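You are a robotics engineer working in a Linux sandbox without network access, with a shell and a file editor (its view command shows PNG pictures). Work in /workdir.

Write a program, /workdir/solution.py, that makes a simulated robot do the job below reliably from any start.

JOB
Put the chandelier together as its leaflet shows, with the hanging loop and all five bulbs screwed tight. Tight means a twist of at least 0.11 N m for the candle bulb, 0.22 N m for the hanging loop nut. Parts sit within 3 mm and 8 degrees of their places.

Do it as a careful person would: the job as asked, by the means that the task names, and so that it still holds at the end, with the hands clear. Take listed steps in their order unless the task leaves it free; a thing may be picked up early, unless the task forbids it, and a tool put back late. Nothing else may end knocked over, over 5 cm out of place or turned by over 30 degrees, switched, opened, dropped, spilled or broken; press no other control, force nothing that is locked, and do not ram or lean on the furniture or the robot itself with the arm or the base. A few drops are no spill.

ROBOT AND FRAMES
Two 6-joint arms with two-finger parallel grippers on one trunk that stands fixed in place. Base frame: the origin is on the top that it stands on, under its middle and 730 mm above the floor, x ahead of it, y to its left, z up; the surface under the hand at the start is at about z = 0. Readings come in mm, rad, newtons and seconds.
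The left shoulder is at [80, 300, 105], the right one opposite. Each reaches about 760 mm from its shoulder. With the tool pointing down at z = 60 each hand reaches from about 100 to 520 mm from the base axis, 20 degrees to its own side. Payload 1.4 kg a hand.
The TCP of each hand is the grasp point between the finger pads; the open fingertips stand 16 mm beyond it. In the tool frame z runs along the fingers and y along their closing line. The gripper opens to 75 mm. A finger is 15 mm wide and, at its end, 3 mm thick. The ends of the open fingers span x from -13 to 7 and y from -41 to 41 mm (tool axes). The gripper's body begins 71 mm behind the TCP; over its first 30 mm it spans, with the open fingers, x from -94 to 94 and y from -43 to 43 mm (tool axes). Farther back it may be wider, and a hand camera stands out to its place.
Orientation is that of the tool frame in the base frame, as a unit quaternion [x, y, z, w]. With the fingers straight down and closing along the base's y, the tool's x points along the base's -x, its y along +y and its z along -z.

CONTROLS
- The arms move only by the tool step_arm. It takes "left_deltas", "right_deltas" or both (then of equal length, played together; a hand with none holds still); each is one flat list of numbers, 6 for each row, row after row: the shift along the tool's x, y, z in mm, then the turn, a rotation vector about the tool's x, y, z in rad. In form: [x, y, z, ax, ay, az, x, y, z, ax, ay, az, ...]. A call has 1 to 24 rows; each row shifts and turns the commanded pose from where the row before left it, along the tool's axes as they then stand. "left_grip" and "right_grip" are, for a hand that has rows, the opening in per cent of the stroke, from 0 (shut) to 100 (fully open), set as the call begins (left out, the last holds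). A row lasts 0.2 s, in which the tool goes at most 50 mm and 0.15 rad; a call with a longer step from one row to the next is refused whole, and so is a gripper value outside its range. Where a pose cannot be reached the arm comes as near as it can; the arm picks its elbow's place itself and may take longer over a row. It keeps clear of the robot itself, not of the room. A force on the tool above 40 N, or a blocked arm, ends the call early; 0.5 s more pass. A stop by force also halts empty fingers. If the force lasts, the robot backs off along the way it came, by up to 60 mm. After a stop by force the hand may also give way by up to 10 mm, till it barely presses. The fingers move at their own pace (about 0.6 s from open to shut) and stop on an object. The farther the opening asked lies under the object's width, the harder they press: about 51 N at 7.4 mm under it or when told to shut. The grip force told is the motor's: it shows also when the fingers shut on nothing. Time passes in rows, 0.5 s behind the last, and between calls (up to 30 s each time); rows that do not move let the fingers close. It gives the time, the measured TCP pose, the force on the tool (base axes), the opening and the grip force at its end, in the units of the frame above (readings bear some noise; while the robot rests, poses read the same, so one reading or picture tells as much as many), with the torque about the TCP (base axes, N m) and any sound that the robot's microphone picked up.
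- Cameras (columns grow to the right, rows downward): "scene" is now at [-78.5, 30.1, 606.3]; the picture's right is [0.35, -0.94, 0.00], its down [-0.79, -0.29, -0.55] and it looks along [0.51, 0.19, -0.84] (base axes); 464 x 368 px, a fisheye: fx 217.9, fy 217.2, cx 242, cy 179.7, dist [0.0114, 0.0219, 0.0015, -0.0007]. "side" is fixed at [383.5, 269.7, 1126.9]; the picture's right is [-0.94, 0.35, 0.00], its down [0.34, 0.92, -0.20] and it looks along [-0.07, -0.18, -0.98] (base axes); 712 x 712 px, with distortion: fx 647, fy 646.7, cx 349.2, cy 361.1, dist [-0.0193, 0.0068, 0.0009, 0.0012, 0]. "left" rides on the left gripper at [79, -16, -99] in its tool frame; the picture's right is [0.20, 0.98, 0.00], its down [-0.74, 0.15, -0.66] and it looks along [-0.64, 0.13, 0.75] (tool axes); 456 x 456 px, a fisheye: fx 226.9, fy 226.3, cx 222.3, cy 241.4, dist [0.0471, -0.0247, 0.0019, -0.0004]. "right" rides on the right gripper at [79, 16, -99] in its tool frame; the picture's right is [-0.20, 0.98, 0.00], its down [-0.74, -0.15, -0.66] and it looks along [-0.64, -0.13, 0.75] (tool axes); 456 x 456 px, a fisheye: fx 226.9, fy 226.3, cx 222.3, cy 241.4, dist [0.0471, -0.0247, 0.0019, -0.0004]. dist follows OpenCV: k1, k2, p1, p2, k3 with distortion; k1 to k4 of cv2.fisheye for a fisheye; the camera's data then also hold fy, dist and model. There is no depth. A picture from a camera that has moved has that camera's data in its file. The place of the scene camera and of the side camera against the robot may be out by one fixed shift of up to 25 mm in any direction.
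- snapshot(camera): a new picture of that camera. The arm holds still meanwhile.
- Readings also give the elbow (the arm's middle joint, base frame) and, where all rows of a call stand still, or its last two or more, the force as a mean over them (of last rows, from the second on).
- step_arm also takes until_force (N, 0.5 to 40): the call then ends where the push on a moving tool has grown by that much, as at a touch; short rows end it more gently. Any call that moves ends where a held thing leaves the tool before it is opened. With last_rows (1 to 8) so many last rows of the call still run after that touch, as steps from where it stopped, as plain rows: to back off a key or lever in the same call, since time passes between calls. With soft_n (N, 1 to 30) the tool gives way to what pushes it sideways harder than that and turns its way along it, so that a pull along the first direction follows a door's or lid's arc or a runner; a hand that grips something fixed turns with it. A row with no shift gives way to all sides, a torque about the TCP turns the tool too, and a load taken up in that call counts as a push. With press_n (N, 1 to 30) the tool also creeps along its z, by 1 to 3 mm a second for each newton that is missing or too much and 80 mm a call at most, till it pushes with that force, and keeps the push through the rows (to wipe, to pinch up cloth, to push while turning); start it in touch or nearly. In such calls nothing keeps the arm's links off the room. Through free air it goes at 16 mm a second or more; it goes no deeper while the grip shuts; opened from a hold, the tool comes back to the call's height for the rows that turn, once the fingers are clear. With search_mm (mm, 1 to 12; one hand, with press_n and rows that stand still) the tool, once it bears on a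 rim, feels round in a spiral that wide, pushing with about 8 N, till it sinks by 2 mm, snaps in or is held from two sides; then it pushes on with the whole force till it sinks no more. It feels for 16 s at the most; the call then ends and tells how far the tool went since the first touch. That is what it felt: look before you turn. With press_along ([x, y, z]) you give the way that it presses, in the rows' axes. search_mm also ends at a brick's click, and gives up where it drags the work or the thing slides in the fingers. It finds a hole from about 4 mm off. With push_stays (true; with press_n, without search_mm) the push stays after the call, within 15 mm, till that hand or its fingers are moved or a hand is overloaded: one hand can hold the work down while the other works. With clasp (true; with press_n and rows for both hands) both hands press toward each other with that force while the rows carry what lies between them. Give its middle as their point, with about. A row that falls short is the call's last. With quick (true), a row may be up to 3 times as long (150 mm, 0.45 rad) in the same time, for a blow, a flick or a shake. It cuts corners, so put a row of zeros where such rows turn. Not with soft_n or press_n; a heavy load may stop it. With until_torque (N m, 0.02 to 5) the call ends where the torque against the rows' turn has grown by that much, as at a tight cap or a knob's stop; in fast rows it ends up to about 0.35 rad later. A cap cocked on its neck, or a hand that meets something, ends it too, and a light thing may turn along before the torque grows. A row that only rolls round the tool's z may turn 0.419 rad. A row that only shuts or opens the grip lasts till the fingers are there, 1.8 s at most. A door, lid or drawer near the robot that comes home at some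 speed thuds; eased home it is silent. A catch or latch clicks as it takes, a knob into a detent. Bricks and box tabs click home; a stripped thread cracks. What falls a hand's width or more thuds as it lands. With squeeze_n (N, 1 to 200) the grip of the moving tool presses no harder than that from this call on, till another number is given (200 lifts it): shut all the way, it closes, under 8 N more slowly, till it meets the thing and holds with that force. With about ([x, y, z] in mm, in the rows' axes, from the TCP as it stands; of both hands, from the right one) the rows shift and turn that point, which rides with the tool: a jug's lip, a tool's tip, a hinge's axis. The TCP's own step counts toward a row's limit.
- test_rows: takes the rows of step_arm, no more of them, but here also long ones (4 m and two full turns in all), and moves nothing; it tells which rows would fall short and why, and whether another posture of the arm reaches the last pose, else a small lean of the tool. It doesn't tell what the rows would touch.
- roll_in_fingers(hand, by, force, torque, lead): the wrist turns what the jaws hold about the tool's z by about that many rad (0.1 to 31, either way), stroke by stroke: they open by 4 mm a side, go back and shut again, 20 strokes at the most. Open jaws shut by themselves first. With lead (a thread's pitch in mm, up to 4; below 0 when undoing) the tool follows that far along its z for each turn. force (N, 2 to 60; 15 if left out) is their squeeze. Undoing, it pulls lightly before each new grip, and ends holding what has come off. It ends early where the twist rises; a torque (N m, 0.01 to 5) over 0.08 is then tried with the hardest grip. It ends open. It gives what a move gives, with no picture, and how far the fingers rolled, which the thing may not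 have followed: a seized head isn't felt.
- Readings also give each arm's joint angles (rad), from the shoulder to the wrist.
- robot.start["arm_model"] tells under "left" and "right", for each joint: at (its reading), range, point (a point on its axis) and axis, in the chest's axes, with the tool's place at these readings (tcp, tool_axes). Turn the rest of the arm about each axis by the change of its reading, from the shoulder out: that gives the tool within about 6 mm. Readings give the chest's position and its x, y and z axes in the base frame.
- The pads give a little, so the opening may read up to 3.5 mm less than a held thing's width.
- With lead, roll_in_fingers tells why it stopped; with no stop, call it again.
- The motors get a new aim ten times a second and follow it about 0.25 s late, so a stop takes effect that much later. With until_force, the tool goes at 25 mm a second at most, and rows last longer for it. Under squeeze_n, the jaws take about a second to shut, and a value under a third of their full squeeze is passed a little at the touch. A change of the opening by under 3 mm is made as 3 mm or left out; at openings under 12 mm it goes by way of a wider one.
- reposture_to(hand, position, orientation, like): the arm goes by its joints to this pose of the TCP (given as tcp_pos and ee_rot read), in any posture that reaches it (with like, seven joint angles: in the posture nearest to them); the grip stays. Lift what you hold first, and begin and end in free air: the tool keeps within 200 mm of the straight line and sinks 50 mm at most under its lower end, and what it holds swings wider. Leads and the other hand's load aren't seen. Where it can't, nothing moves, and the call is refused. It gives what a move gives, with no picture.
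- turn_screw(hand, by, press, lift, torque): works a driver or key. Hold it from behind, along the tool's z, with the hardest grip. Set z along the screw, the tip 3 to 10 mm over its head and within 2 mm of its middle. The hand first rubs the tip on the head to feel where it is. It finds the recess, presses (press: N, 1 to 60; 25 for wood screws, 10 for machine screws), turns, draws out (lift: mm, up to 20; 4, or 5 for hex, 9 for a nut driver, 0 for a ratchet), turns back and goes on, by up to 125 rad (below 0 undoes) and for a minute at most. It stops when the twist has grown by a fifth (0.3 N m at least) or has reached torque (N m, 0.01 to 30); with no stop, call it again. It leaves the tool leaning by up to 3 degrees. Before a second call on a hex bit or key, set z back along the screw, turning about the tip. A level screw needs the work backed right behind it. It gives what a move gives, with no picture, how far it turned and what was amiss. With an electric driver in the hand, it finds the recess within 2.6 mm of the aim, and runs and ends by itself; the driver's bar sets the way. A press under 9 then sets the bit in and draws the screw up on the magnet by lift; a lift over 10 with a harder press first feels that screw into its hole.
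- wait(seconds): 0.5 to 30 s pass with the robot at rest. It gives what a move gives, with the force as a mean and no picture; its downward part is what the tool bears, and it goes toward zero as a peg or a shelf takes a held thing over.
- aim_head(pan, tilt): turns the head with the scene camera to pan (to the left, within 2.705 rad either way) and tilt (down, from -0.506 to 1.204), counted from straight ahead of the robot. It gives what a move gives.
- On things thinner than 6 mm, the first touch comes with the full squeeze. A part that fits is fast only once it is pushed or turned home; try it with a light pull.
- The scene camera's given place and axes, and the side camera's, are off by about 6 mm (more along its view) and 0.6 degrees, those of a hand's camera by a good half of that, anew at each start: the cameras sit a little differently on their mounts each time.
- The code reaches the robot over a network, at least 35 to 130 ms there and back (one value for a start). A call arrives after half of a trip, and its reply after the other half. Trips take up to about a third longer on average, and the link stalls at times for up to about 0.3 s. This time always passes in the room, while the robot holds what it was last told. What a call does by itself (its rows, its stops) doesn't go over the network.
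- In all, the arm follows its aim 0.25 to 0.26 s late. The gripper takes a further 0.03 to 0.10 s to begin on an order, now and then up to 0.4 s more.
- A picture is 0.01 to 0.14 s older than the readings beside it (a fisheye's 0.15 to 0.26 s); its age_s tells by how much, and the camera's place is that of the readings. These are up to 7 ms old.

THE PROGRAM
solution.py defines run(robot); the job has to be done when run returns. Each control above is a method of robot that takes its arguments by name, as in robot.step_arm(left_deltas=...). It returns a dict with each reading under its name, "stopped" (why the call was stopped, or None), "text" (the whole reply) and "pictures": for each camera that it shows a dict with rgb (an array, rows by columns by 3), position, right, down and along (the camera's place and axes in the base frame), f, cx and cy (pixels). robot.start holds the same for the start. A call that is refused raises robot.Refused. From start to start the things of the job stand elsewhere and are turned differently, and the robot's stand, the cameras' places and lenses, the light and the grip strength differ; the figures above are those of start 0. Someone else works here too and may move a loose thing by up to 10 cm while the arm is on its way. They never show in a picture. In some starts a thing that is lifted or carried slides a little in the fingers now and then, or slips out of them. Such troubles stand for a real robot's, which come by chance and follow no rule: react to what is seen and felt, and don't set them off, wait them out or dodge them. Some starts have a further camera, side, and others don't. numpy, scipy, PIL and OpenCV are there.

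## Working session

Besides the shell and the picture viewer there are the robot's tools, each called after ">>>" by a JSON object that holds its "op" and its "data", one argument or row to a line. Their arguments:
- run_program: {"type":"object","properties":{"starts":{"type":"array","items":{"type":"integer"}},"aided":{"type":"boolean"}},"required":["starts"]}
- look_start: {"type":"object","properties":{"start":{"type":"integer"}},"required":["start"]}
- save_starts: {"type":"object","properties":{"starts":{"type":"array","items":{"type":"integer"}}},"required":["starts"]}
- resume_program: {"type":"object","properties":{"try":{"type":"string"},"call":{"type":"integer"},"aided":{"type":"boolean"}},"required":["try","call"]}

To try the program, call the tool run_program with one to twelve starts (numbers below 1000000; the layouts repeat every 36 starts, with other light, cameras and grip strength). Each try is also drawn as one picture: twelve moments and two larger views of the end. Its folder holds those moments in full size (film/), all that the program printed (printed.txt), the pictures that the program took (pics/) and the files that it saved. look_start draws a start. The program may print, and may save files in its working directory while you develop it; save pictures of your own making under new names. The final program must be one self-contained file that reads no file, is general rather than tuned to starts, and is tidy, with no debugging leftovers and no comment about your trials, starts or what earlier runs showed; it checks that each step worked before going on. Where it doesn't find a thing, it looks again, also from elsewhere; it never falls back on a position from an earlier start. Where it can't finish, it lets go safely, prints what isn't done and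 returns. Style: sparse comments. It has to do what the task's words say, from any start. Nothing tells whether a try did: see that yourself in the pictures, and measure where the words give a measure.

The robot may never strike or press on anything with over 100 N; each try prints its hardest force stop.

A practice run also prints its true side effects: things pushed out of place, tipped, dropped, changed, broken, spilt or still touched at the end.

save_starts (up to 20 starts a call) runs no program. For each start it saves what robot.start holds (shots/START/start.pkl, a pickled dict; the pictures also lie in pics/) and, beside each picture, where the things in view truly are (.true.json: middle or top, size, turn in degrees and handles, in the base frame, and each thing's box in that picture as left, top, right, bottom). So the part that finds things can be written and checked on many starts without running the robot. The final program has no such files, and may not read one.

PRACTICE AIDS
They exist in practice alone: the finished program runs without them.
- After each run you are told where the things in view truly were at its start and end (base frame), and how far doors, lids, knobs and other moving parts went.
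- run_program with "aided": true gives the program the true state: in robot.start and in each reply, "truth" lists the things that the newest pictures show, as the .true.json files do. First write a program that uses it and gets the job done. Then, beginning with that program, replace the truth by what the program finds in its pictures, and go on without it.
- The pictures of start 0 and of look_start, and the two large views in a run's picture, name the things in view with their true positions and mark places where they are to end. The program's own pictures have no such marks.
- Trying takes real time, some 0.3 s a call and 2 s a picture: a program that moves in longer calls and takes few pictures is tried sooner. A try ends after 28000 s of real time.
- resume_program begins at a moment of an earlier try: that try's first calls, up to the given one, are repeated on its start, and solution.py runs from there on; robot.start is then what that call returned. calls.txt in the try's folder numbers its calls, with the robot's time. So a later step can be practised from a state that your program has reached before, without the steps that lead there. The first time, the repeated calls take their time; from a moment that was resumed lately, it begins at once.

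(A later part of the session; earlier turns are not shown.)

```bash
cd /workdir && wc -l src/*.py && cat src/a_geometry.py src/b_shapes.py src/c_parts.py
```

```text
  161 src/a_geometry.py
  229 src/b_shapes.py
   93 src/c_parts.py
  214 src/d_vision.py
  218 src/e_model.py
  207 src/f_search.py
  200 src/g_arm.py
  167 src/h_plan.py
  188 src/i_bench.py
  204 src/j_job.py
 1881 total
"""Assembles the chandelier with two soft arms, guided by the hand cameras.

Known shapes are fitted to edges in the pictures. This calibrates the arms, finds the
parts, and lines a held part up with its seat. Lengths are mm and angles rad.
"""
import itertools
from functools import cached_property

import cv2
import numpy as np
from scipy.spatial import ConvexHull
from scipy.spatial.transform import Rotation

cv2.setNumThreads(1)

# ---------------------------------------------------------------- geometry

UP = np.array([0.0, 0.0, 1.0])
EYE = np.eye(4)
norm = np.linalg.norm


def unit(v):
    v = np.asarray(v, float)
    return v / (norm(v, axis=-1, keepdims=True) + 1e-12)


def wrap(angle):
    return (angle + np.pi) % (2 * np.pi) - np.pi


def turn(axis, angle):
    """Rotation about coordinate axis 0, 1 or 2, as a pose; angle may be an array."""
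    angle = np.asarray(angle, float)
    T = np.tile(EYE, angle.shape + (1, 1))
    i, j = (axis + 1) % 3, (axis + 2) % 3
    T[..., i, i] = T[..., j, j] = np.cos(angle)
    T[..., j, i] = np.sin(angle)
    T[..., i, j] = -T[..., j, i]
    return T


def shift(x, y=None, z=None):
    p = np.asarray(x, float) if y is None else np.stack(np.broadcast_arrays(x, y, z), -1)
    T = np.tile(EYE, p.shape[:-1] + (1, 1))
    T[..., :3, 3] = p
    return T


def inverse(T):
    out = np.zeros_like(T)
    out[..., :3, :3] = np.swapaxes(T[..., :3, :3], -1, -2)
    out[..., :3, 3] = -np.einsum("...ji,...j->...i", T[..., :3, :3], T[..., :3, 3])
    out[..., 3, 3] = 1
    return out


def apply(T, points):
    return np.asarray(points, float) @ T[:3, :3].T + T[:3, 3]


def twist(x):
    """The pose with shift x[:3] and rotation vector x[3:]."""
    T = shift(x[:3])
    T[:3, :3] = cv2.Rodrigues(np.array(x[3:6], float))[0]
    return T


def untwist(T):
    return np.r_[T[:3, 3], Rotation.from_matrix(T[:3, :3]).as_rotvec()]


def nudged(T, x):
    """T shifted by x[:3] and turned about its own origin by x[3:], both in outer axes."""
    out = twist(np.r_[0, 0, 0, x[3:6]]) @ T
    out[:3, 3] = T[:3, 3] + x[:3]
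    return out


def offset(A, B):
    """The x for which nudged(A, x) is B."""
    return np.r_[B[:3, 3] - A[:3, 3], Rotation.from_matrix(B[:3, :3] @ A[:3, :3].T).as_rotvec()]


def along(point, axis):
    """A pose at point with its z along axis and its x level."""
    z = unit(axis)
    x = np.cross(UP, z)
    x = unit(x) if norm(x) > 1e-6 else np.array([1.0, 0, 0])
    T = shift(point)
    T[:3, :3] = np.stack([x, np.cross(z, x), z], 1)
    return T


def angle_between(a, b):
    return np.arccos(np.clip(np.sum(unit(a) * unit(b), -1), -1, 1))


# ---------------------------------------------------------------- kinematics

SIDES = {"left": 1, "right": -1}
LOW = np.array([-2.5, -1.5, -1.5, -3.05, -1.5, -2.02])
HIGH = np.array([2.5, 2.0, 1.4, -0.07, 1.5, 2.02])
LINKS = [(0, 0, 0), (20, 0, 0), (0, 0, 264), (245, 0, 60), (0, 0, -74), (0, 0, 0)]
AXES = [2, 1, 1, 1, 0, 2]
FLIP = turn(1, np.pi)
FLANGE = shift(-44, 0, -166.25) @ FLIP


def shoulder(side):
    return np.array([60.0, 300.0 * SIDES[side], 105.0])


def link_poses(side, q):
    """The poses of the six links and of the tool; q may hold many postures."""
    q = np.asarray(q, float)
    T, out = shift(shoulder(side)), []
    for i in range(6):
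        T = T @ shift(LINKS[i]) @ turn(AXES[i], q[..., i])
        out.append(T)
    return out + [T @ FLANGE]


def forward(side, q):
    return link_poses(side, q)[-1]


def jacobian(side, q):
    poses = link_poses(side, q)
    axes = np.array([T[:3, a] for T, a in zip(poses, AXES)])
    arms = poses[-1][:3, 3] - np.array([T[:3, 3] for T in poses[:6]])
    return np.vstack([np.cross(axes, arms).T, axes.T])


def solve_joints(side, T, zero=0.0):
    """Joint angles for tool poses T, and how far each posture stays inside its limits."""
    W = T @ inverse(FLANGE)
    w = W[..., :3, 3] - shoulder(side)
    q1 = np.arctan2(w[..., 1], w[..., 0])
    M = turn(2, -q1) @ W
    q5 = np.arcsin(np.clip(-M[..., 1, 2], -1, 1))
    pitch = np.arctan2(M[..., 0, 2], M[..., 2, 2])
    q6 = np.arctan2(M[..., 1, 0], M[..., 1, 1])
    x = np.hypot(w[..., 0], w[..., 1]) - 20 + 74 * np.sin(pitch)
    z = w[..., 2] + 74 * np.cos(pitch)
    fore = np.hypot(245, 60)
    c = (x * x + z * z - 264 ** 2 - fore ** 2) / (2 * 264 * fore)
    bend = np.arccos(np.clip(c, -1, 1))
    q2 = np.arctan2(x, z) - np.arctan2(fore * np.sin(bend), 264 + fore * np.cos(bend))
    q3 = bend - np.arctan2(245, 60)
    q = np.stack([q1, q2, q3, pitch - q2 - q3, q5, q6], -1)
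    room = np.minimum(q - zero - LOW, HIGH - q + zero).min(-1)
    room = np.minimum(room, np.minimum(bend - 0.3, (np.hypot(w[..., 0], w[..., 1]) - 40) / 200))
    return q, room


def tool_pose(point, heading, tilt, roll=0.0):
    """The tool at point, leaning by tilt from straight down so as to point toward heading."""
    return shift(point) @ turn(2, heading) @ turn(1, -np.asarray(tilt)) @ turn(2, roll) @ FLIP


# ---------------------------------------------------------------- shapes
# distance() is the signed distance of points. outline() gives, for an eye, points on the
# shape's edges, their outward directions across the line of sight, whether each is an inner
# crease, and the finish that lies inside it.


class Field:
    """Tabulated distance to a line in a plane, negative inside if the line is closed."""
    CELL, RIM = 0.5, 12

    def __init__(self, line, closed):
        self.low = line.min(0) - self.RIM
        self.size = np.ceil((np.ptp(line, axis=0) + 2 * self.RIM) / self.CELL)
        grid = np.stack(np.meshgrid(*[np.arange(n + 1) for n in self.size], indexing="ij"), -1)
        grid = grid * self.CELL + self.low
        ends = np.roll(line, -1, 0)
        d = np.full(grid.shape[:2], 1e9)
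        inside = np.zeros(d.shape, bool)
        for a, b in zip(line, ends if closed else ends[:-1]):
            if a[0] or b[0] or not closed:
                t = np.clip((grid - a) @ (b - a) / ((b - a) @ (b - a)), 0, 1)
                d = np.minimum(d, norm(grid - a - t[..., None] * (b - a), axis=-1))
            if closed and a[1] != b[1]:
                cross = a[0] + (grid[..., 1] - a[1]) * (b[0] - a[0]) / (b[1] - a[1])
                inside ^= ((a[1] > grid[..., 1]) != (b[1] > grid[..., 1])) & (grid[..., 0] < cross)
        self.table = np.where(inside, -d, d).astype(np.float32)

    def __call__(self, u, v):
        u, v = (u - self.low[0]) / self.CELL, (v - self.low[1]) / self.CELL
        i, j = np.clip(u, 0, self.size[0]), np.clip(v, 0, self.size[1])
        d = self.table[(i + 0.5).astype(int), (j + 0.5).astype(int)]
        return d + self.CELL * np.hypot(u - i, v - j)


def spread(lengths, step):
    """Evenly spaced samples on pieces of these lengths: the piece and the fraction of each."""
    counts = np.maximum(np.round(lengths / step), 1).astype(int)
    piece = np.repeat(np.arange(len(counts)), counts)
    first = np.cumsum(counts) - counts
    return piece, (np.arange(len(piece)) - first[piece] + 0.5) / counts[piece]


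def joined(outlines):
    return tuple(np.concatenate(x) for x in zip(*outlines))


class Lathe:
    """A turned shape. Its profile of (radius, height) runs anticlockwise."""

    def __init__(self, profile, finish):
        self.line = np.array(profile, float)
        self.finish = finish
        self.steps = np.roll(self.line, -1, 0) - self.line
        self.normals = unit(self.steps[:, ::-1] * [1, -1])
        self.centre = UP * (self.line[:, 1].min() + self.line[:, 1].max()) / 2
        self.radius = norm(self.line - self.centre[1:], axis=1).max()

    @cached_property
    def field(self):
        return Field(self.line, True)

    def distance(self, p):
        return self.field(np.hypot(p[..., 0], p[..., 1]), p[..., 2])

    def outline(self, eye, step):
        def spun(rz, phi):
            return np.stack([rz[:, 0] * np.cos(phi), rz[:, 0] * np.sin(phi), rz[:, 1]], 1)

        k, t = spread(norm(self.steps, axis=1), step)
        rz, n = self.line[k] + t[:, None] * self.steps[k], self.normals[k]
        c = (n[:, 0] * rz[:, 0] + n[:, 1] * (rz[:, 1] - eye[2])) / (n[:, 0] * norm(eye[:2]) + 1e-9)
        ok = (abs(c) < 1) & (rz[:, 0] > 0)
        half = np.arccos(c[ok])
        phi = np.arctan2(eye[1], eye[0]) + np.r_[half, -half]
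        flank, flank_n = spun(np.tile(rz[ok], (2, 1)), phi), spun(np.tile(n[ok], (2, 1)), phi)

        k, t = spread(2 * np.pi * self.line[:, 0], step)
        phi = 2 * np.pi * t
        before, after = self.normals[k - 1], self.normals[k]
        rim, n1, n2 = spun(self.line[k], phi), spun(before, phi), spun(after, phi)
        front1, front2 = ((eye - rim) * n1).sum(1) > 0, ((eye - rim) * n2).sum(1) > 0
        convex = before[:, 0] * after[:, 1] > before[:, 1] * after[:, 0]
        crease = front1 & front2 & ((before * after).sum(1) < 0.8)
        ok = ((front1 != front2) & convex | crease) & (self.line[k, 0] > 0)
        rim_n = unit(np.cross(np.stack([-np.sin(phi), np.cos(phi), 0 * phi], 1), eye - rim))
        rim_n *= np.where((rim_n * (n1 + n2)).sum(1) < 0, -1, 1)[:, None]
        points = np.r_[flank, rim[ok]]
        return (points, np.r_[flank_n, rim_n[ok]], np.r_[np.zeros(len(flank), bool), crease[ok]],
                np.full(len(points), self.finish))


def rod(radius, low, high, finish):
    return Lathe([(0, low), (radius, low), (radius, high), (0, high)], finish)


class Tube:
    """A round bar bent along a line of (x, z)."""

    def __init__(self, line, thick, finish):
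        self.line, self.thick, self.finish = np.array(line, float), thick, finish
        self.points = np.insert(self.line, 1, 0, axis=1)
        self.centre = self.points.mean(0)
        self.radius = norm(self.points - self.centre, axis=1).max() + thick

    @cached_property
    def field(self):
        return Field(self.line, False)

    def distance(self, p):
        return np.hypot(self.field(p[..., 0], p[..., 2]), p[..., 1]) - self.thick

    def outline(self, eye, step):
        steps = np.diff(self.points, axis=0)
        k, t = spread(norm(steps, axis=1), step)
        mid = self.points[k] + t[:, None] * steps[k]
        n = np.cross(unit(steps[k]), unit(eye - mid))
        ok = norm(n, axis=1) > 0.4
        mid, n = np.tile(mid[ok], (2, 1)), np.r_[unit(n[ok]), -unit(n[ok])]
        return mid + self.thick * n, n, np.zeros(len(n), bool), np.full(len(n), self.finish)


class Block:
    """The convex hull of some corners."""

    def __init__(self, corners, finish):
        self.corners, self.finish = np.array(corners, float), finish
        hull = ConvexHull(self.corners)
        self.planes = np.unique(hull.equations.round(6), axis=0)
        self.centre = (self.corners.min(0) + self.corners.max(0)) / 2
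        self.radius = norm(self.corners - self.centre, axis=1).max()
        edges = [(*np.delete(hull.simplices[f], i), f, g) for f, row in enumerate(hull.neighbors)
                 for i, g in enumerate(row) if f < g]
        a, b, f, g = np.array(edges).T
        real = (hull.equations[f, :3] * hull.equations[g, :3]).sum(1) < 0.99999
        self.edges = (self.corners[a[real]], self.corners[b[real]],
                      hull.equations[f[real], :3], hull.equations[g[real], :3])

    def distance(self, p):
        return (p @ self.planes[:, :3].T + self.planes[:, 3]).max(-1)

    def outline(self, eye, step):
        k, t = spread(norm(self.edges[1] - self.edges[0], axis=1), step)
        a, b, n1, n2 = (x[k] for x in self.edges)
        p = a + t[:, None] * (b - a)
        front1, front2 = ((eye - p) * n1).sum(1) > 0, ((eye - p) * n2).sum(1) > 0
        crease = front1 & front2 & ((n1 * n2).sum(1) < 0.8)
        ok = (front1 != front2) | crease
        n = unit(np.cross(b - a, eye - p))
        n *= np.where((n * (n1 + n2)).sum(1) < 0, -1, 1)[:, None]
        return p[ok], n[ok], crease[ok], np.full(ok.sum(), self.finish)


def box(low, high, finish):
    return Block(list(itertools.product(*zip(low, high))), finish)


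class Group:
    """Shapes at poses, repeated evenly round the z axis if copies is over 1."""

    def __init__(self, members, copies=1):
        self.members = [(s, T, inverse(T)) for s, T in members]
        self.copies = copies
        self.turns = turn(2, np.arange(copies) * 2 * np.pi / copies)
        centres = np.array([apply(R @ T, s.centre) for R in self.turns for s, T in members])
        radii = np.array([s.radius for _ in self.turns for s, _ in members])[:, None]
        self.centre = ((centres - radii).min(0) + (centres + radii).max(0)) / 2
        self.radius = (norm(centres - self.centre, axis=1) + radii[:, 0]).max()

    def distance(self, p):
        if self.copies > 1:
            r = np.hypot(p[..., 0], p[..., 1])
            phi = wrap(np.arctan2(p[..., 1], p[..., 0]) * self.copies) / self.copies
            p = np.stack([r * np.cos(phi), r * np.sin(phi), p[..., 2]], -1)
        return np.min([s.distance(apply(back, p)) for s, _, back in self.members], 0)

    def outline(self, eye, step):
        out = []
        for R, (s, T, _) in itertools.product(self.turns, self.members):
            T = R @ T
            p, n, crease, finish = s.outline(apply(inverse(T), eye), step)
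            out.append((apply(T, p), n @ T[:3, :3].T, crease, finish))
        return joined(out)


def skin(shape, step=6.0):
    """Points spread over the surface of a turned shape or a group of them."""
    if isinstance(shape, Group):
        return np.vstack([apply(T, skin(s, step)) for s, T, _ in shape.members])
    k, t = spread(norm(shape.steps, axis=1), 1.5 * step)
    rings = shape.line[k] + (t - 0.5 / np.bincount(k)[k])[:, None] * shape.steps[k]
    k, t = spread(2 * np.pi * rings[:, 0], step)
    return np.stack([rings[k, 0] * np.cos(2 * np.pi * t), rings[k, 0] * np.sin(2 * np.pi * t), rings[k, 1]], 1)


class Thing:
    """A shape at a pose, to be given a berth of margin."""

    def __init__(self, shape, pose, kind=None, margin=0.0):
        self.shape, self.pose, self.kind, self.margin = shape, pose, kind, margin

    @property
    def centre(self):
        return apply(self.pose, self.shape.centre)

    @property
    def axis(self):
        return self.pose[:3, 2]

    def distance(self, p):
        return self.shape.distance((p - self.pose[:3, 3]) @ self.pose[:3, :3])

    def hides(self, points, eye, slack=0.4):
        """Which points lie behind this thing as seen from eye."""
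        length = norm(eye - points, axis=1)
        ray = (eye - points) / length[:, None]
        rel = self.centre - points
        mid = (rel * ray).sum(1)
        half = np.sqrt(np.maximum(self.shape.radius ** 2 - (rel * rel).sum(1) + mid ** 2, 0))
        first, last = np.maximum(mid - half, 1.5), np.minimum(mid + half, length - 15)
        near = np.flatnonzero((half > 0) & (last > first))
        out = np.zeros(len(points), bool)
        if len(near):
            t = np.linspace(0, 1, int(min(self.shape.radius / 1.2, 50)) + 4) ** 1.3
            t = first[near, None] + (last - first)[near, None] * t
            p = points[near, None] + t[..., None] * ray[near, None]
            out[near] = (self.distance(p) < np.minimum(t / 40, 1.0) - slack - 0.3).any(1)
        return out


# ---------------------------------------------------------------- the chandelier and its jig

BRONZE, BLACK, STEEL, BRASS, CREAM, GLASS, WALNUT, GREEN, PINE, PLY, GREY, PAPER, SHADE = range(13)
BOARD_TOP = 12.0
ARM_SPAN = 122.0
SOCKET_TOP, COLLAR_TOP, HUB_TOP, STEM_TOP = 140.0, 80.0, 76.0, 206.0

HUB = Lathe([(0, 10.6), (12.4, 19), (23.9, 35), (30, 48), (30, 68.5), (19, 76), (0, 76)], BRONZE)
STEM = Lathe([(0, 76), (4.8, 76), (4.8, 204.5), (3.5, 206), (0, 206)], STEEL)
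SOCKET = Lathe([(0, 80), (9.8, 80), (9.8, 140), (7.5, 140), (5.5, 138), (5.5, 128), (0, 128)], BLACK)
COLLAR = Lathe([(0, 69.5), (4.7, 69.5), (14, 76.3), (14, 80), (0, 80)], BRONZE)
BOW = Tube([(29.2, 59.6), (36.8, 61.5), (44.3, 61.5), (51.1, 55.6), (55.3, 44), (59.6, 29.9), (66, 17.1), (73.8, 8.1),
            (83.7, 4.3), (94.6, 4.1), (105.1, 8.2), (113.6, 17.2), (119.4, 30.6), (121.9, 45.7), (122, 70)], 3.9, BRONZE)
FRAME = Group([(HUB, EYE), (STEM, EYE),
               (Group([(SOCKET, shift(ARM_SPAN, 0, 0)), (COLLAR, shift(ARM_SPAN, 0, 0)), (BOW, EYE)], 5), EYE)])

NUT = Lathe([(5.1, 0), (12.9, 0), (12.9, 17.8), (0, 17.8), (0, 15), (5.1, 15)], BRONZE)
RING = Lathe([(16.1 + 2.5 * np.cos(a), 2.5 * np.sin(a)) for a in np.arange(10) * np.pi / 5], BRONZE)
RING_HEIGHT = 35.7
SHAPES = {
    "foot": Lathe([(5.3, 0), (27, 0), (27, 8.9), (18.4, 13), (8.1, 16.2), (5.3, 16.2)], BRASS),
    "vase": Lathe([(5.3, 0), (15.3, 0), (21.9, 13.7), (20.5, 24), (15.9, 37), (10.9, 50), (5.3, 50)], WALNUT),
    "ball": Lathe([(5.5, 0)] + [(19.2 * np.cos(a), 17 + 19.2 * np.sin(a)) for a in np.linspace(-1.087, 1.087, 11)]
                  + [(5.5, 34)], GREEN),
    "neck": Lathe([(5.3, 0), (16, 0), (16, 8.5), (12.5, 11.9), (8.7, 15), (5.3, 15)], BRASS),
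    "loop": Group([(NUT, EYE), (RING, shift(0, 0, RING_HEIGHT) @ turn(0, np.pi / 2))]),
    "cup": Lathe([(10.8, 0), (13.7, 0), (26, 4.7), (26, 14), (25, 14), (25, 5.3), (14, 2.7), (10.8, 2.7)], BRASS),
    "sleeve": Lathe([(10.8, 0), (12.5, 0), (12.5, 56), (10.8, 56)], CREAM),
    "bulb": Group([(Lathe([(0, 0), (3.2, 0), (5.1, 1.8), (5.1, 11), (0, 11)], STEEL), EYE),
                   (Lathe([(0, 11), (8.9, 11), (10.9, 15), (14.7, 24), (16.9, 34), (17.5, 44), (16.3, 54), (14.1, 64),
                           (10.1, 74), (5.3, 83), (1.7, 87.2), (0, 87.2)], GLASS), EYE)]),
}

SKINS = {kind: skin(shape) for kind, shape in SHAPES.items()}
COUNTS = {"foot": 1, "vase": 1, "ball": 1, "neck": 1, "loop": 1, "cup": 5, "sleeve": 5, "bulb": 5}
FINISHES = {"foot": [BRASS], "vase": [WALNUT], "ball": [GREEN], "neck": [BRASS], "loop": [BRONZE],
            "cup": [BRASS], "sleeve": [CREAM], "bulb": [GLASS]}

BOARD_SIZE = np.array([169.5, 420.0])
PEGS = [(Lathe([(7.2, 0), (14, 0), (14, 16.2), (7.2, 16.2)], PINE),
         [(120, -215), (120, -295), (120, -375), (45, -255), (45, -335)]),
        (Lathe([(0, 0), (4, 0), (4, 10), (0, 10)], PINE), [(-40, -215), (-40, -295), (-40, -375), (-120, -255)]),
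        (Lathe([(0, 0), (8.6, 0), (8.6, 14), (0, 14)], PINE),
         [(-50.5, 250), (-50.5, 315), (-50.5, 380), (-121, 285), (-121, 350)]),
        (Lathe([(0, 0), (12.8, 0), (12.8, 8), (8, 8), (8, 14), (0, 14)], PINE),
         [(35, 290), (35, 375), (120, 205), (120, 290), (120, 375)])]
BOARD = Group([(box((*-BOARD_SIZE, -BOARD_TOP), (*BOARD_SIZE, 0), PLY), EYE)]
              + [(peg, shift(x, y, 0)) for peg, spots in PEGS for x, y in spots])

LEAFLET = Block([(x, y, z) for y in (-210, 210) for x, z in ((0, 0), (0, 5), (150, 265), (158, 262), (200, 0))], PAPER)

# Sections of a finger: z, its span in x, its outer face, and its inner face at both ends of the span.
FINGER_SECTIONS = [(16, -4.7, 6.2, 3.6, 0, 0), (0.7, -18.2, 5.2, 4.1, 0, 0.1), (-47, -58.9, 7.6, 21.4, 2.6, 1.1),
                   (-62, -80, 5.9, 24, 3.9, 2)]
FINGERS = {sign: Group([(Block([(x, sign * y, z) for z, x0, x1, outer, y0, y1 in pair
                                for x, y in ((x0, y0), (x0, outer), (x1, y1), (x1, outer))], GREY), EYE)
                        for pair in zip(FINGER_SECTIONS, FINGER_SECTIONS[1:])]) for sign in (1, -1)}
PALM = Group([(box((-94, -62, -70), (8, 62, -60), GREY), EYE), (box((-88, -46, -92), (3, 46, -70), GREY), EYE),
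              (Lathe([(0, -200), (31, -200), (31, -92), (0, -92)], GREY), shift(-44, 0, 0))])


UPPER_ARM, FOREARM, WRIST = rod(38, -35, 300, GREY), rod(38, -35, 285, GREY), rod(52, -110, 35, GREY)
CAMERA = Group([(rod(18, -130, -95, GREY), shift(86, 0, 0)), (Tube([(-20, -126), (80, -126)], 14, GREY), EYE)])
STAND = Group([(box((-34, -101, 0), (40, 101, 18), GREY), EYE), (rod(42, 0, 140, GREY), EYE)])
MAST = Lathe([(0, 0), (70, 0), (70, 50), (42, 140), (42, 700), (0, 700)], GREY)


def hand_things(tool, opening, margin=0.0):
    fingers = [Thing(FINGERS[sign], tool @ shift(0, sign * opening / 2, 0), margin=margin) for sign in (1, -1)]
    return fingers + [Thing(PALM, tool, margin=margin)]


def camera_place(side):
    return np.array([86.0, -17.0 * SIDES[side], -110.0])


def hand_balls(side, opening):
    """Balls (x, y, z, radius) that cover a hand; those far from the fingertips have room to spare."""
    finger = [(14, 1.8, [-4, 0, 4.5]), (8, 2.1, [-9, -3, 3.5]), (0, 2.4, [-15.5, -9, -3, 3.5]),
              (-10, 4.2, [-22, -14, -6, 2]), (-21, 6.2, [-30, -20, -10, 0]), (-34, 8.5, [-39, -26, -14, -2]),
              (-48, 11, [-49, -34, -19, -4]), (-62, 13, [-80, -62, -44, -25, -6])]
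    balls = [(x, s * (opening / 2 + r), z, r) for s in (1, -1) for z, r, xs in finger for x in xs]
    balls += [(x, y, -76, 18) for x in (-78, -56, -32, -8) for y in (-46, -23, 0, 23, 46)]
    balls += [(-44, 0, z, 36) for z in (-115, -150, -185)]
    balls += [(x, -10 * SIDES[side], -126, 12) for x in (5, 25, 45, 65)] + [(*camera_place(side), 24)]
    return np.array(balls, float)


LINK_BALLS = {1: [(0, 0, z, 45) for z in (130, 200, 264)],
              2: [(245 * t, 0, 60 * t, 45) for t in (0.25, 0.5, 0.75, 1)],
              3: [(40, 0, -35, 38), (40, 0, -74, 38), (0, 0, -50, 40)]}
```

```bash
cd /workdir && cat src/d_vision.py src/e_model.py
```

```text
# ---------------------------------------------------------------- pictures and edges

LENS_RADIUS = 256
LINEAR = ((np.arange(256) / 255) ** 2.2).astype(np.float32)
RANDOM = np.random.default_rng(0)

# Per finish: mean and spread of warmth, tint and lightness, relative to the wood of the work top.
COLOURS = np.float32([
    [-0.6, -0.11, -2.6, 0.45, 0.09, 0.6], [-1.2, -0.04, -2.6, 0.3, 0.06, 0.55], [-0.85, -0.01, -0.5, 0.25, 0.04, 0.7],
    [0.85, 0.23, -1.1, 0.38, 0.1, 0.8], [-0.57, 0.05, 0.1, 0.15, 0.035, 1.05], [-0.88, 0.02, 1.1, 0.1, 0.025, 0.6],
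    [0.4, -0.15, -1.3, 0.22, 0.045, 0.6], [-0.8, 0.42, -0.1, 0.15, 0.07, 0.75], [-0.19, 0.03, 0.5, 0.14, 0.03, 0.75],
    [0, 0, -0.1, 0.15, 0.03, 0.7], [-1.33, 0, -1.7, 0.2, 0.04, 0.6], [-0.95, 0.01, 1.2, 0.22, 0.04, 0.6],
    [-0.3, 0, -2.8, 0.5, 0.15, 0.7]])
COMMON = np.float32([1, 1, 0.3, 1, 1, 1, 1, 1, 1, 8, 1, 0.01])
USUAL_WOOD = np.float32([1.0, 0.01, -2.0])


def hues(linear):
    return np.log(linear + np.float32(0.003)) @ np.float32([[1, -0.6, 0], [0.12, 1, 1], [-1, -0.4, 0]])


def misfit_of(colour, finish):
    """Squared distance of colours from a finish, in units of its spread."""
    return (((colour - COLOURS[finish, ..., :3]) / COLOURS[finish, ..., 3:]) ** 2).sum(-1)


class View:
    """A fisheye picture and the pose of its camera (x right, y down, z ahead)."""

    def __init__(self, picture, pose=None):
        self.rgb = np.ascontiguousarray(picture["rgb"])
        self.focal = np.array([picture["f"], picture.get("fy", picture["f"])])
        self.middle = np.array([picture["cx"], picture["cy"]])
        self.bend = np.r_[1, picture.get("dist", [0] * 4)[:4]][::-1]
        u, _, v = np.linalg.svd(np.stack([picture[k] for k in ("right", "down", "along")], 1))
        self.told = shift(picture["position"])
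        self.told[:3, :3] = u @ v
        self.pose = self.told if pose is None else pose
        self.blockers, self.wood = [], USUAL_WOOD

    @property
    def eye(self):
        return self.pose[:3, 3]

    def project(self, points):
        p = (points - self.eye) @ self.pose[:3, :3]
        r = np.hypot(p[..., 0], p[..., 1]) + 1e-9
        theta = np.minimum(np.arctan2(r, p[..., 2]), 1.6)
        return self.middle + self.focal * p[..., :2] * (theta * np.polyval(self.bend, theta ** 2) / r)[..., None]

    def rays(self, pixels):
        p = (np.asarray(pixels, float) - self.middle) / self.focal
        r = norm(p, axis=-1)
        theta = r
        for _ in range(8):
            theta = r / np.polyval(self.bend, theta ** 2)
        local = np.concatenate([unit(p) * np.sin(theta)[..., None], np.cos(theta)[..., None]], -1)
        return local @ self.pose[:3, :3].T

    def shows(self, pixels, margin=4):
        size = np.array(self.rgb.shape[1::-1])
        return ((pixels > margin) & (pixels < size - 1 - margin)).all(-1) & (
            norm(pixels - self.middle, axis=-1) < LENS_RADIUS - margin)

    def sees(self, points, others=()):
        seen = self.shows(self.project(points))
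        for other in (*self.blockers, *others):
            if seen.any():
                seen[seen] = ~other.hides(points[seen], self.eye, -0.5)
        return seen

    def sample(self, pixels):
        """Linear light at these pixels."""
        flat = pixels.reshape(len(pixels), -1, 2).astype(np.float32)
        out = cv2.remap(cv2.LUT(self.rgb, LINEAR), flat, None, cv2.INTER_LINEAR, borderMode=cv2.BORDER_REPLICATE)
        return out.reshape(pixels.shape[:-1] + (3,))

    def wood_colour(self):
        """The colour of the work top, if enough of it shows."""
        spots = np.mgrid[200:520:18, -300:380:18, 6:7].reshape(3, -1).T.astype(float)
        spots = spots[self.sees(spots) & (norm(spots - self.eye, axis=1) < 600)]
        if len(spots) < 100:
            return None
        colours = hues(self.sample(self.project(spots)))
        return np.median(colours[colours[:, 0] >= np.percentile(colours[:, 0], 20)], 0)

    @cached_property
    def chances(self):
        """For each finish, how likely each pixel is to show it (0 to 255)."""
        colour = hues(cv2.GaussianBlur(cv2.LUT(self.rgb, LINEAR), (0, 0), 0.8)) - self.wood
        odds = np.array([COMMON[f] / COLOURS[f, 3:].prod() * (1 + misfit_of(colour, f) / 10) ** -6.5
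                         for f in range(SHADE)])
        return (255 * odds / (odds.sum(0) + 0.1)).astype(np.uint8)

    def chance(self, finishes):
        return self.chances[list(finishes)].sum(0, dtype=np.float32) / 255


def outline_in(view, thing, others=(), spacing=3.0):
    """The visible edges of thing in view, in world axes."""
    eye = view.eye
    step = max(spacing * norm(thing.centre - eye) / view.focal[0], 0.8)
    p, n, crease, finish = thing.shape.outline(apply(inverse(thing.pose), eye), step)
    p, n = apply(thing.pose, p), n @ thing.pose[:3, :3].T
    keep = np.flatnonzero(view.sees(p, [o for o in others if o is not thing]))
    keep = keep[~thing.hides(p[keep], eye)]
    return p[keep], n[keep], crease[keep], finish[keep]


class Edges:
    """Edge strength across a thing's predicted outline, at offsets of up to reach pixels."""

    def __init__(self, view, thing, reach, others=(), spacing=3.0):
        self.view, self.thing = view, thing
        self.points, self.normals, self.crease, self.finish = outline_in(view, thing, others, spacing)
        self.scale = norm(self.points - view.eye, axis=1) / view.focal[0]
        reach = np.ceil(reach * 2) / 2
        self.offsets = np.arange(-reach, reach + 0.1, 0.5)
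        self.count = len(self.points)
        if not self.count:
            self.strength = self.places = np.zeros((0, len(self.offsets)))
            return
        base = view.project(self.points)
        across = view.project(self.points + self.normals * self.scale[:, None]) - base
        lengthwise = unit(across[:, ::-1] * [1, -1])
        steps = np.arange(-reach - 2.5, reach + 2.6, 0.5)
        pixels = base[:, None] + steps[:, None] * across[:, None]
        light = view.sample(pixels[:, :, None] + np.array([-1, 0, 1])[:, None] * lengthwise[:, None, None]).mean(2)
        size = norm(light[:, 6:-2] - light[:, 2:-6], axis=-1)
        before, at, after = size[:, :-2], size[:, 1:-1], size[:, 2:]
        peak = (at >= before) & (at > after)
        self.places = self.offsets + np.clip(0.25 * (before - after) / (before - 2 * at + after - 1e-9), -0.3, 0.3)
        contrast = at / (0.004 + 0.22 * np.maximum(light[:, 3:-7], light[:, 7:-3]).mean(-1))
        colour = hues(light) - view.wood
        misfit = misfit_of(colour, self.finish[:, None])
        shaded = np.isin(self.finish, (BRASS, WALNUT, GREEN, STEEL))
        misfit[shaded] = np.minimum(misfit[shaded], 4 + misfit_of(colour[shaded], SHADE))
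        inner, outer = misfit[:, 1:-9], misfit[:, 9:-1]
        likely = 1 / (1 + (inner / 12) ** 2) / (1 + np.clip(inner - outer, 0, 20) / 3)
        likely[self.crease] = 0.4
        self.strength = peak * contrast ** 2 / (1 + contrast ** 2) * likely * view.shows(pixels[:, 5:-5], 2)

    def rates(self, pivot):
        """Pixels of offset for a shift of the thing and a turn of it about pivot."""
        return np.c_[self.normals, np.cross(self.points - pivot, self.normals)] / self.scale[:, None]

    def score(self, moved, blur):
        """Summed strength for each row of predicted offsets."""
        table = np.pad(self.strength, ((0, 0), (1, 1))).astype(np.float32)
        sharp = table.copy()
        for k in range(1, min(int(5 * blur), len(self.offsets))):
            fade = np.float32(np.exp(-0.5 * (k / 2 / blur) ** 2))
            np.maximum(table[:, k:], fade * sharp[:, :-k], out=table[:, k:])
            np.maximum(table[:, :-k], fade * sharp[:, k:], out=table[:, :-k])
        table[:, [0, -1]] = 0
        k = np.clip((moved - self.offsets[0]) * 2 + 1.5, 0, table.shape[1] - 1).astype(int)
        return table[np.arange(self.count), k].sum(-1)

    def match(self, moved, width):
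        """For predicted offsets, the misfit of the likeliest edge and its weight."""
        misfit = self.places - moved[:, None]
        weight = self.strength / (1 + (misfit / width) ** 2) ** 2
        pick = np.arange(self.count), weight.argmax(1)
        return misfit[pick], weight[pick]


class Fit:
    """Fits unknowns with prior covariance cov to edges, from coarse to fine.

    terms_at(x, reach, spacing) gives pairs of Edges and their pixel rates per unknown.
    """

    def __init__(self, terms_at, cov, reach, trust=1.0):
        self.prior, self.trust = np.linalg.inv(cov), trust
        self.x, self.info = np.zeros(len(cov)), self.prior
        while True:
            self.terms = [t for t in terms_at(self.x, reach, 3.0 if reach < 5 else 4.5) if t[0].count]
            starts = self.guesses(cov, reach) if reach > 3.5 and self.terms else [np.zeros(len(cov))]
            widths = np.geomspace(np.clip(reach / 3, 1.2, 2.5), 1.0, 6)
            _, step, self.info = max((self.descend(s, widths) for s in starts), key=lambda r: r[0])
            self.x = self.x + step
            if reach <= 2.5:
                break
            reach = 2.5 if reach < 8 else 4.0
            cov = np.linalg.inv(self.prior + (self.info - self.prior) / 500)
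        self.weights = [edges.match(rates @ step, 1.0)[1] for edges, rates in self.terms]

    def guesses(self, cov, reach):
        steps = RANDOM.standard_normal((int(12 * reach ** 2), len(cov))) @ np.linalg.cholesky(cov).T
        steps[0] = 0
        score = sum(edges.score(steps @ rates.T, max(reach / 5, 1)) for edges, rates in self.terms)
        return [steps[0], *steps[np.argsort(-score)[:4]]]

    def descend(self, step, widths):
        for width in widths:
            info, pull, total = self.prior.copy(), -self.prior @ self.x, 0
            for edges, rates in self.terms:
                moved = rates @ step
                misfit, weight = edges.match(moved, width)
                weighted = rates.T * weight * self.trust
                info += weighted @ rates
                pull += weighted @ (misfit + moved)
                total += weight.sum()
            step = np.linalg.solve(info, pull)
        return total - 0.5 * (self.x + step) @ self.prior @ (self.x + step), step, info

    def support(self, shape=None, view=None):
        """The share of the visible outline that lies on edges, and its number of points."""
        found = [w[~e.crease] for (e, _), w in zip(self.terms, self.weights)
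                 if shape in (None, e.thing.shape) and view in (None, e.view)]
        found = np.concatenate(found + [[]])
        return found.sum() / max(len(found), 1), len(found)


# ---------------------------------------------------------------- what the arms truly do

ZERO, SAG, PLAY, BASE, MOUNT, LOCAL = (slice(6 * i, 6 * i + 6) for i in range(6))
USUAL_ERRORS = np.r_[[0] * 6, 0, 1, 2, 6, 13, 20, -3.5, -1, -0.6, -1.6, -2, -2, 0, 0, 0, 0, -10, 0, [0] * 12] / 1000
ERROR_SPREAD = np.r_[0.018, 0.015, 0.022, 0.035, 0.04, 0.05, 1e-5, 0.001, 0.003, 0.005, 0.008, 0.02, [0.001] * 6,
                     2.5, 2.5, 2.5, [0.009] * 3, 3, 3, 8, [0.006] * 3, 0.001, 0.001, 0.0012, 0.002, 0.002, 0.002]
MASSES = [(1, 1.3, (0, 0, 132)), (2, 1.0, (122, 0, 30)), (3, 0.45, (0, 0, -44)), (4, 0.35, (0, 0, 0)),
          (5, 0.75, (-9, 0, -76))]


def load(side, q):
    """The torque of gravity on each joint, in N m."""
    poses = link_poses(side, q)
    torque = np.zeros(6)
    for link, mass, centre in MASSES:
        for j in range(link + 1):
            arm = apply(poses[link], centre) - poses[j][:3, 3]
            torque[j] += np.cross(arm, -0.00981 * mass * UP) @ poses[j][:3, AXES[j]]
    return torque


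def about(pivot, point):
    """Converts a shift of pivot and a turn about it into those of point."""
    out = np.eye(6)
    out[:3, 3:] = np.cross(point - pivot, np.eye(3))
    return out


class ArmModel:
    """Maps joint readings to true poses, given the arm's errors."""

    def __init__(self, side, mount):
        self.side, self.told_mount = side, mount
        self.errors = USUAL_ERRORS.copy()
        self.q, self.strain, self.opening = np.zeros(6), np.zeros(6), 75.0

    @property
    def base(self):
        pivot = shift(shoulder(self.side) * [1, 1, 0])
        return pivot @ twist(self.errors[BASE]) @ inverse(pivot)

    @property
    def mount(self):
        return self.told_mount @ twist(self.errors[MOUNT])

    @property
    def posture(self):
        """The true joint angles."""
        return self.q + self.deviation(self.q, self.strain)

    @property
    def tool(self):
        return self.base @ forward(self.side, self.posture)

    def deviation(self, q, strain):
        e = self.errors
        return e[ZERO] + e[SAG] * load(self.side, q) + e[PLAY] * strain + e[LOCAL]

    def joints(self, tool):
        return solve_joints(self.side, inverse(self.base) @ tool, self.errors[ZERO])

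    def rates(self, point):
        """How a point that rides on the tool shifts and turns with each error."""
        J = about(forward(self.side, self.q)[:3, 3], point) @ jacobian(self.side, self.q)
        return np.hstack([J, J * load(self.side, self.q), J * self.strain,
                          about(shoulder(self.side) * [1, 1, 0], point), np.zeros((6, 6)), J])

    def body(self, q=None, margin=0.0):
        """The arm as things."""
        poses = self.base @ np.array(link_poses(self.side, self.posture if q is None else q))
        placed = [(UPPER_ARM, poses[1]), (FOREARM, poses[2] @ turn(1, 1.331)), (WRIST, poses[3] @ shift(22, 0, 0)),
                  (CAMERA, poses[6] @ shift(camera_place(self.side) * [0, 1, 0]))]
        return [Thing(*p, margin=margin) for p in placed] + hand_things(poses[6], self.opening, margin)


class Estimate:
    """A Kalman filter over both arms' errors and the poses of the frame, the board and one part."""
    PLACES = {"left": slice(0, 36), "right": slice(36, 72), "frame": slice(72, 75), "board": slice(75, 78),
              "part": slice(78, 84)}
    SIZE = 84

    def __init__(self, models):
        self.models = models
        self.frame, self.board = Thing(FRAME, EYE, "frame", 1.5), Thing(BOARD, EYE, "board")
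        self.landmarks, self.last, self.mounted = [], {}, {}
        self.jig = {Thing(shape, T, margin=0.0 if k else -1.5): T for k, (shape, T, _) in enumerate(BOARD.members)}
        self.part, self.holder, self.anchor = None, None, EYE
        self.cov = np.diag(np.r_[ERROR_SPREAD, ERROR_SPREAD, [1, 1, 0.01] * 2, np.ones(6)] ** 2)
        self.set(np.r_[USUAL_ERRORS, USUAL_ERRORS, np.zeros(12)])

    def set(self, x=None):
        self.x = self.x if x is None else x
        for side, model in self.models.items():
            model.errors = self.x[self.PLACES[side]]
        for thing in (self.frame, self.board):
            u, v, yaw = self.x[self.PLACES[thing.kind]]
            thing.pose = shift(u, v, BOARD_TOP) @ turn(2, yaw)
        for base, riders in ((self.frame, self.mounted), (self.board, self.jig)):
            for thing, place in riders.items():
                thing.pose = base.pose @ place
        if self.part:
            self.part.pose = self.carrier() @ moved(self.part, self.anchor, self.x[self.PLACES["part"]])

    def carrier(self):
        return self.models[self.holder].tool if self.holder else EYE

    def find_mount(self, side, view):
        """Finds from the fingers' silhouettes how a camera sits on its hand."""
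        model, k = self.models[side], np.arange(self.SIZE)[self.PLACES[side]][MOUNT]
        hand = hand_things(EYE, model.opening)

        def terms_at(x, reach, spacing):
            view.pose, terms = model.told_mount @ twist(x), []
            for finger in hand[:2]:
                edges = Edges(view, finger, reach, hand, spacing)
                edges.crease |= finger.hides(view.eye + 2.5 * (edges.points + edges.normals - view.eye), view.eye, -0.2)
                edges.strength[edges.crease] = 0
                terms.append((edges, -edges.rates(view.eye) @ np.kron(np.eye(2), view.pose[:3, :3])))
            return terms

        fit = max((Fit(terms_at, self.cov[np.ix_(k, k)], 30, 0.15) for _ in range(3)), key=Fit.support)
        self.x[k], self.cov[np.ix_(k, k)] = fit.x, np.linalg.inv(fit.info)
        self.set()

    def doubt_arm(self, side, times):
        k = np.arange(self.SIZE)[self.PLACES[side]][LOCAL]
        self.cov[k, k] += (times * ERROR_SPREAD[LOCAL]) ** 2

    def put(self, thing, place, mm):
        self.x[self.PLACES[thing.kind]] = place
        self.set()
        self.doubt(thing, mm)
        if thing not in self.landmarks:
            self.landmarks.append(thing)

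    def doubt(self, thing, mm):
        """Allows for a landmark having moved by about so much."""
        k = self.PLACES[thing.kind]
        self.cov[k, k] += np.diag([mm, mm, mm / (150 if thing is self.frame else 400)]) ** 2

    def follow(self, part, holder=None, mm=2.0, rad=0.06):
        """Tracks this part from now on, at rest or in a hand."""
        k = self.PLACES["part"]
        self.part, self.holder = part, holder
        self.x[k] = self.cov[k] = self.cov[:, k] = 0
        self.cov[k, k] = np.eye(6) * 1e-8
        if part:
            self.anchor = inverse(self.carrier()) @ part.pose
            self.doubt_part(mm, rad)

    def doubt_part(self, mm, rad):
        k = self.PLACES["part"]
        self.cov[k, k] += freedom(self.part.kind, inverse(self.carrier()) @ self.part.pose, mm, rad)

    def travel(self, side):
        """The part of an arm's error that depends on its posture fades as it moves."""
        q = self.models[side].q
        keep = np.exp(-norm(q - self.last.get(side, q)) / 0.6 - 0.03)
        self.last[side] = q
        k = np.arange(self.SIZE)[self.PLACES[side]][LOCAL]
        self.x[k] *= keep
        self.cov[k] *= keep
        self.cov[:, k] *= keep
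        self.cov[k, k] += (1 - keep ** 2) * ERROR_SPREAD[LOCAL] ** 2
        self.set()

    def pose_view(self, view):
        model = self.models[view.side]
        tool = model.tool
        view.pose = tool @ model.mount
        view.blockers = hand_things(tool, model.opening) + view.other_arm

    def part_rates(self):
        rates = np.zeros((6, self.SIZE))
        rates[:, self.PLACES["part"]] = np.kron(np.eye(2), self.carrier()[:3, :3])
        if self.holder:
            rates[:, self.PLACES[self.holder]] = self.models[self.holder].rates(self.part.centre)
        return rates

    def terms(self, view, others, reach, spacing):
        self.pose_view(view)
        arm, tracked = self.PLACES[view.side], self.landmarks + [self.part] * bool(self.part)
        others = [t for t in (*tracked, *self.mounted, *others) if t is not self.board]
        camera = np.zeros((6, self.SIZE))
        camera[:, arm] = self.models[view.side].rates(view.eye)
        camera[:, arm][:, MOUNT] = np.kron(np.eye(2), view.pose[:3, :3])
        terms = []
        for thing in tracked:
            edges = Edges(view, thing, reach, others + list(self.jig) * (thing is self.part), spacing)
            rates = -edges.rates(view.eye) @ camera
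            if thing is self.part:
                rates += edges.rates(thing.centre) @ self.part_rates()
            else:
                rates[:, self.PLACES[thing.kind]] = edges.rates(thing.pose[:3, 3])[:, [0, 1, 5]]
            terms.append((edges, rates))
        return terms

    def trial(self, view, others=()):
        """Fits the landmarks and the part to a picture, without taking the result over."""
        start, cov = self.x.copy(), self.cov

        def terms_at(x, reach, spacing):
            self.set(start + x)
            return self.terms(view, others, reach, spacing)

        spreads = [np.percentile(((r @ cov) * r).sum(1), 80) for e, r in terms_at(0, 0.5, 12) if e.count]
        fit = Fit(terms_at, cov, np.clip(2.5 * np.sqrt(max(spreads, default=0)) + 1.5, 2.5, 24), 0.5)
        self.set(start)
        self.pose_view(view)
        return fit

    def accept(self, view, fit):
        self.set(self.x + fit.x)
        cov = np.linalg.inv(fit.info)
        self.cov = (cov + cov.T) / 2
        self.pose_view(view)
```

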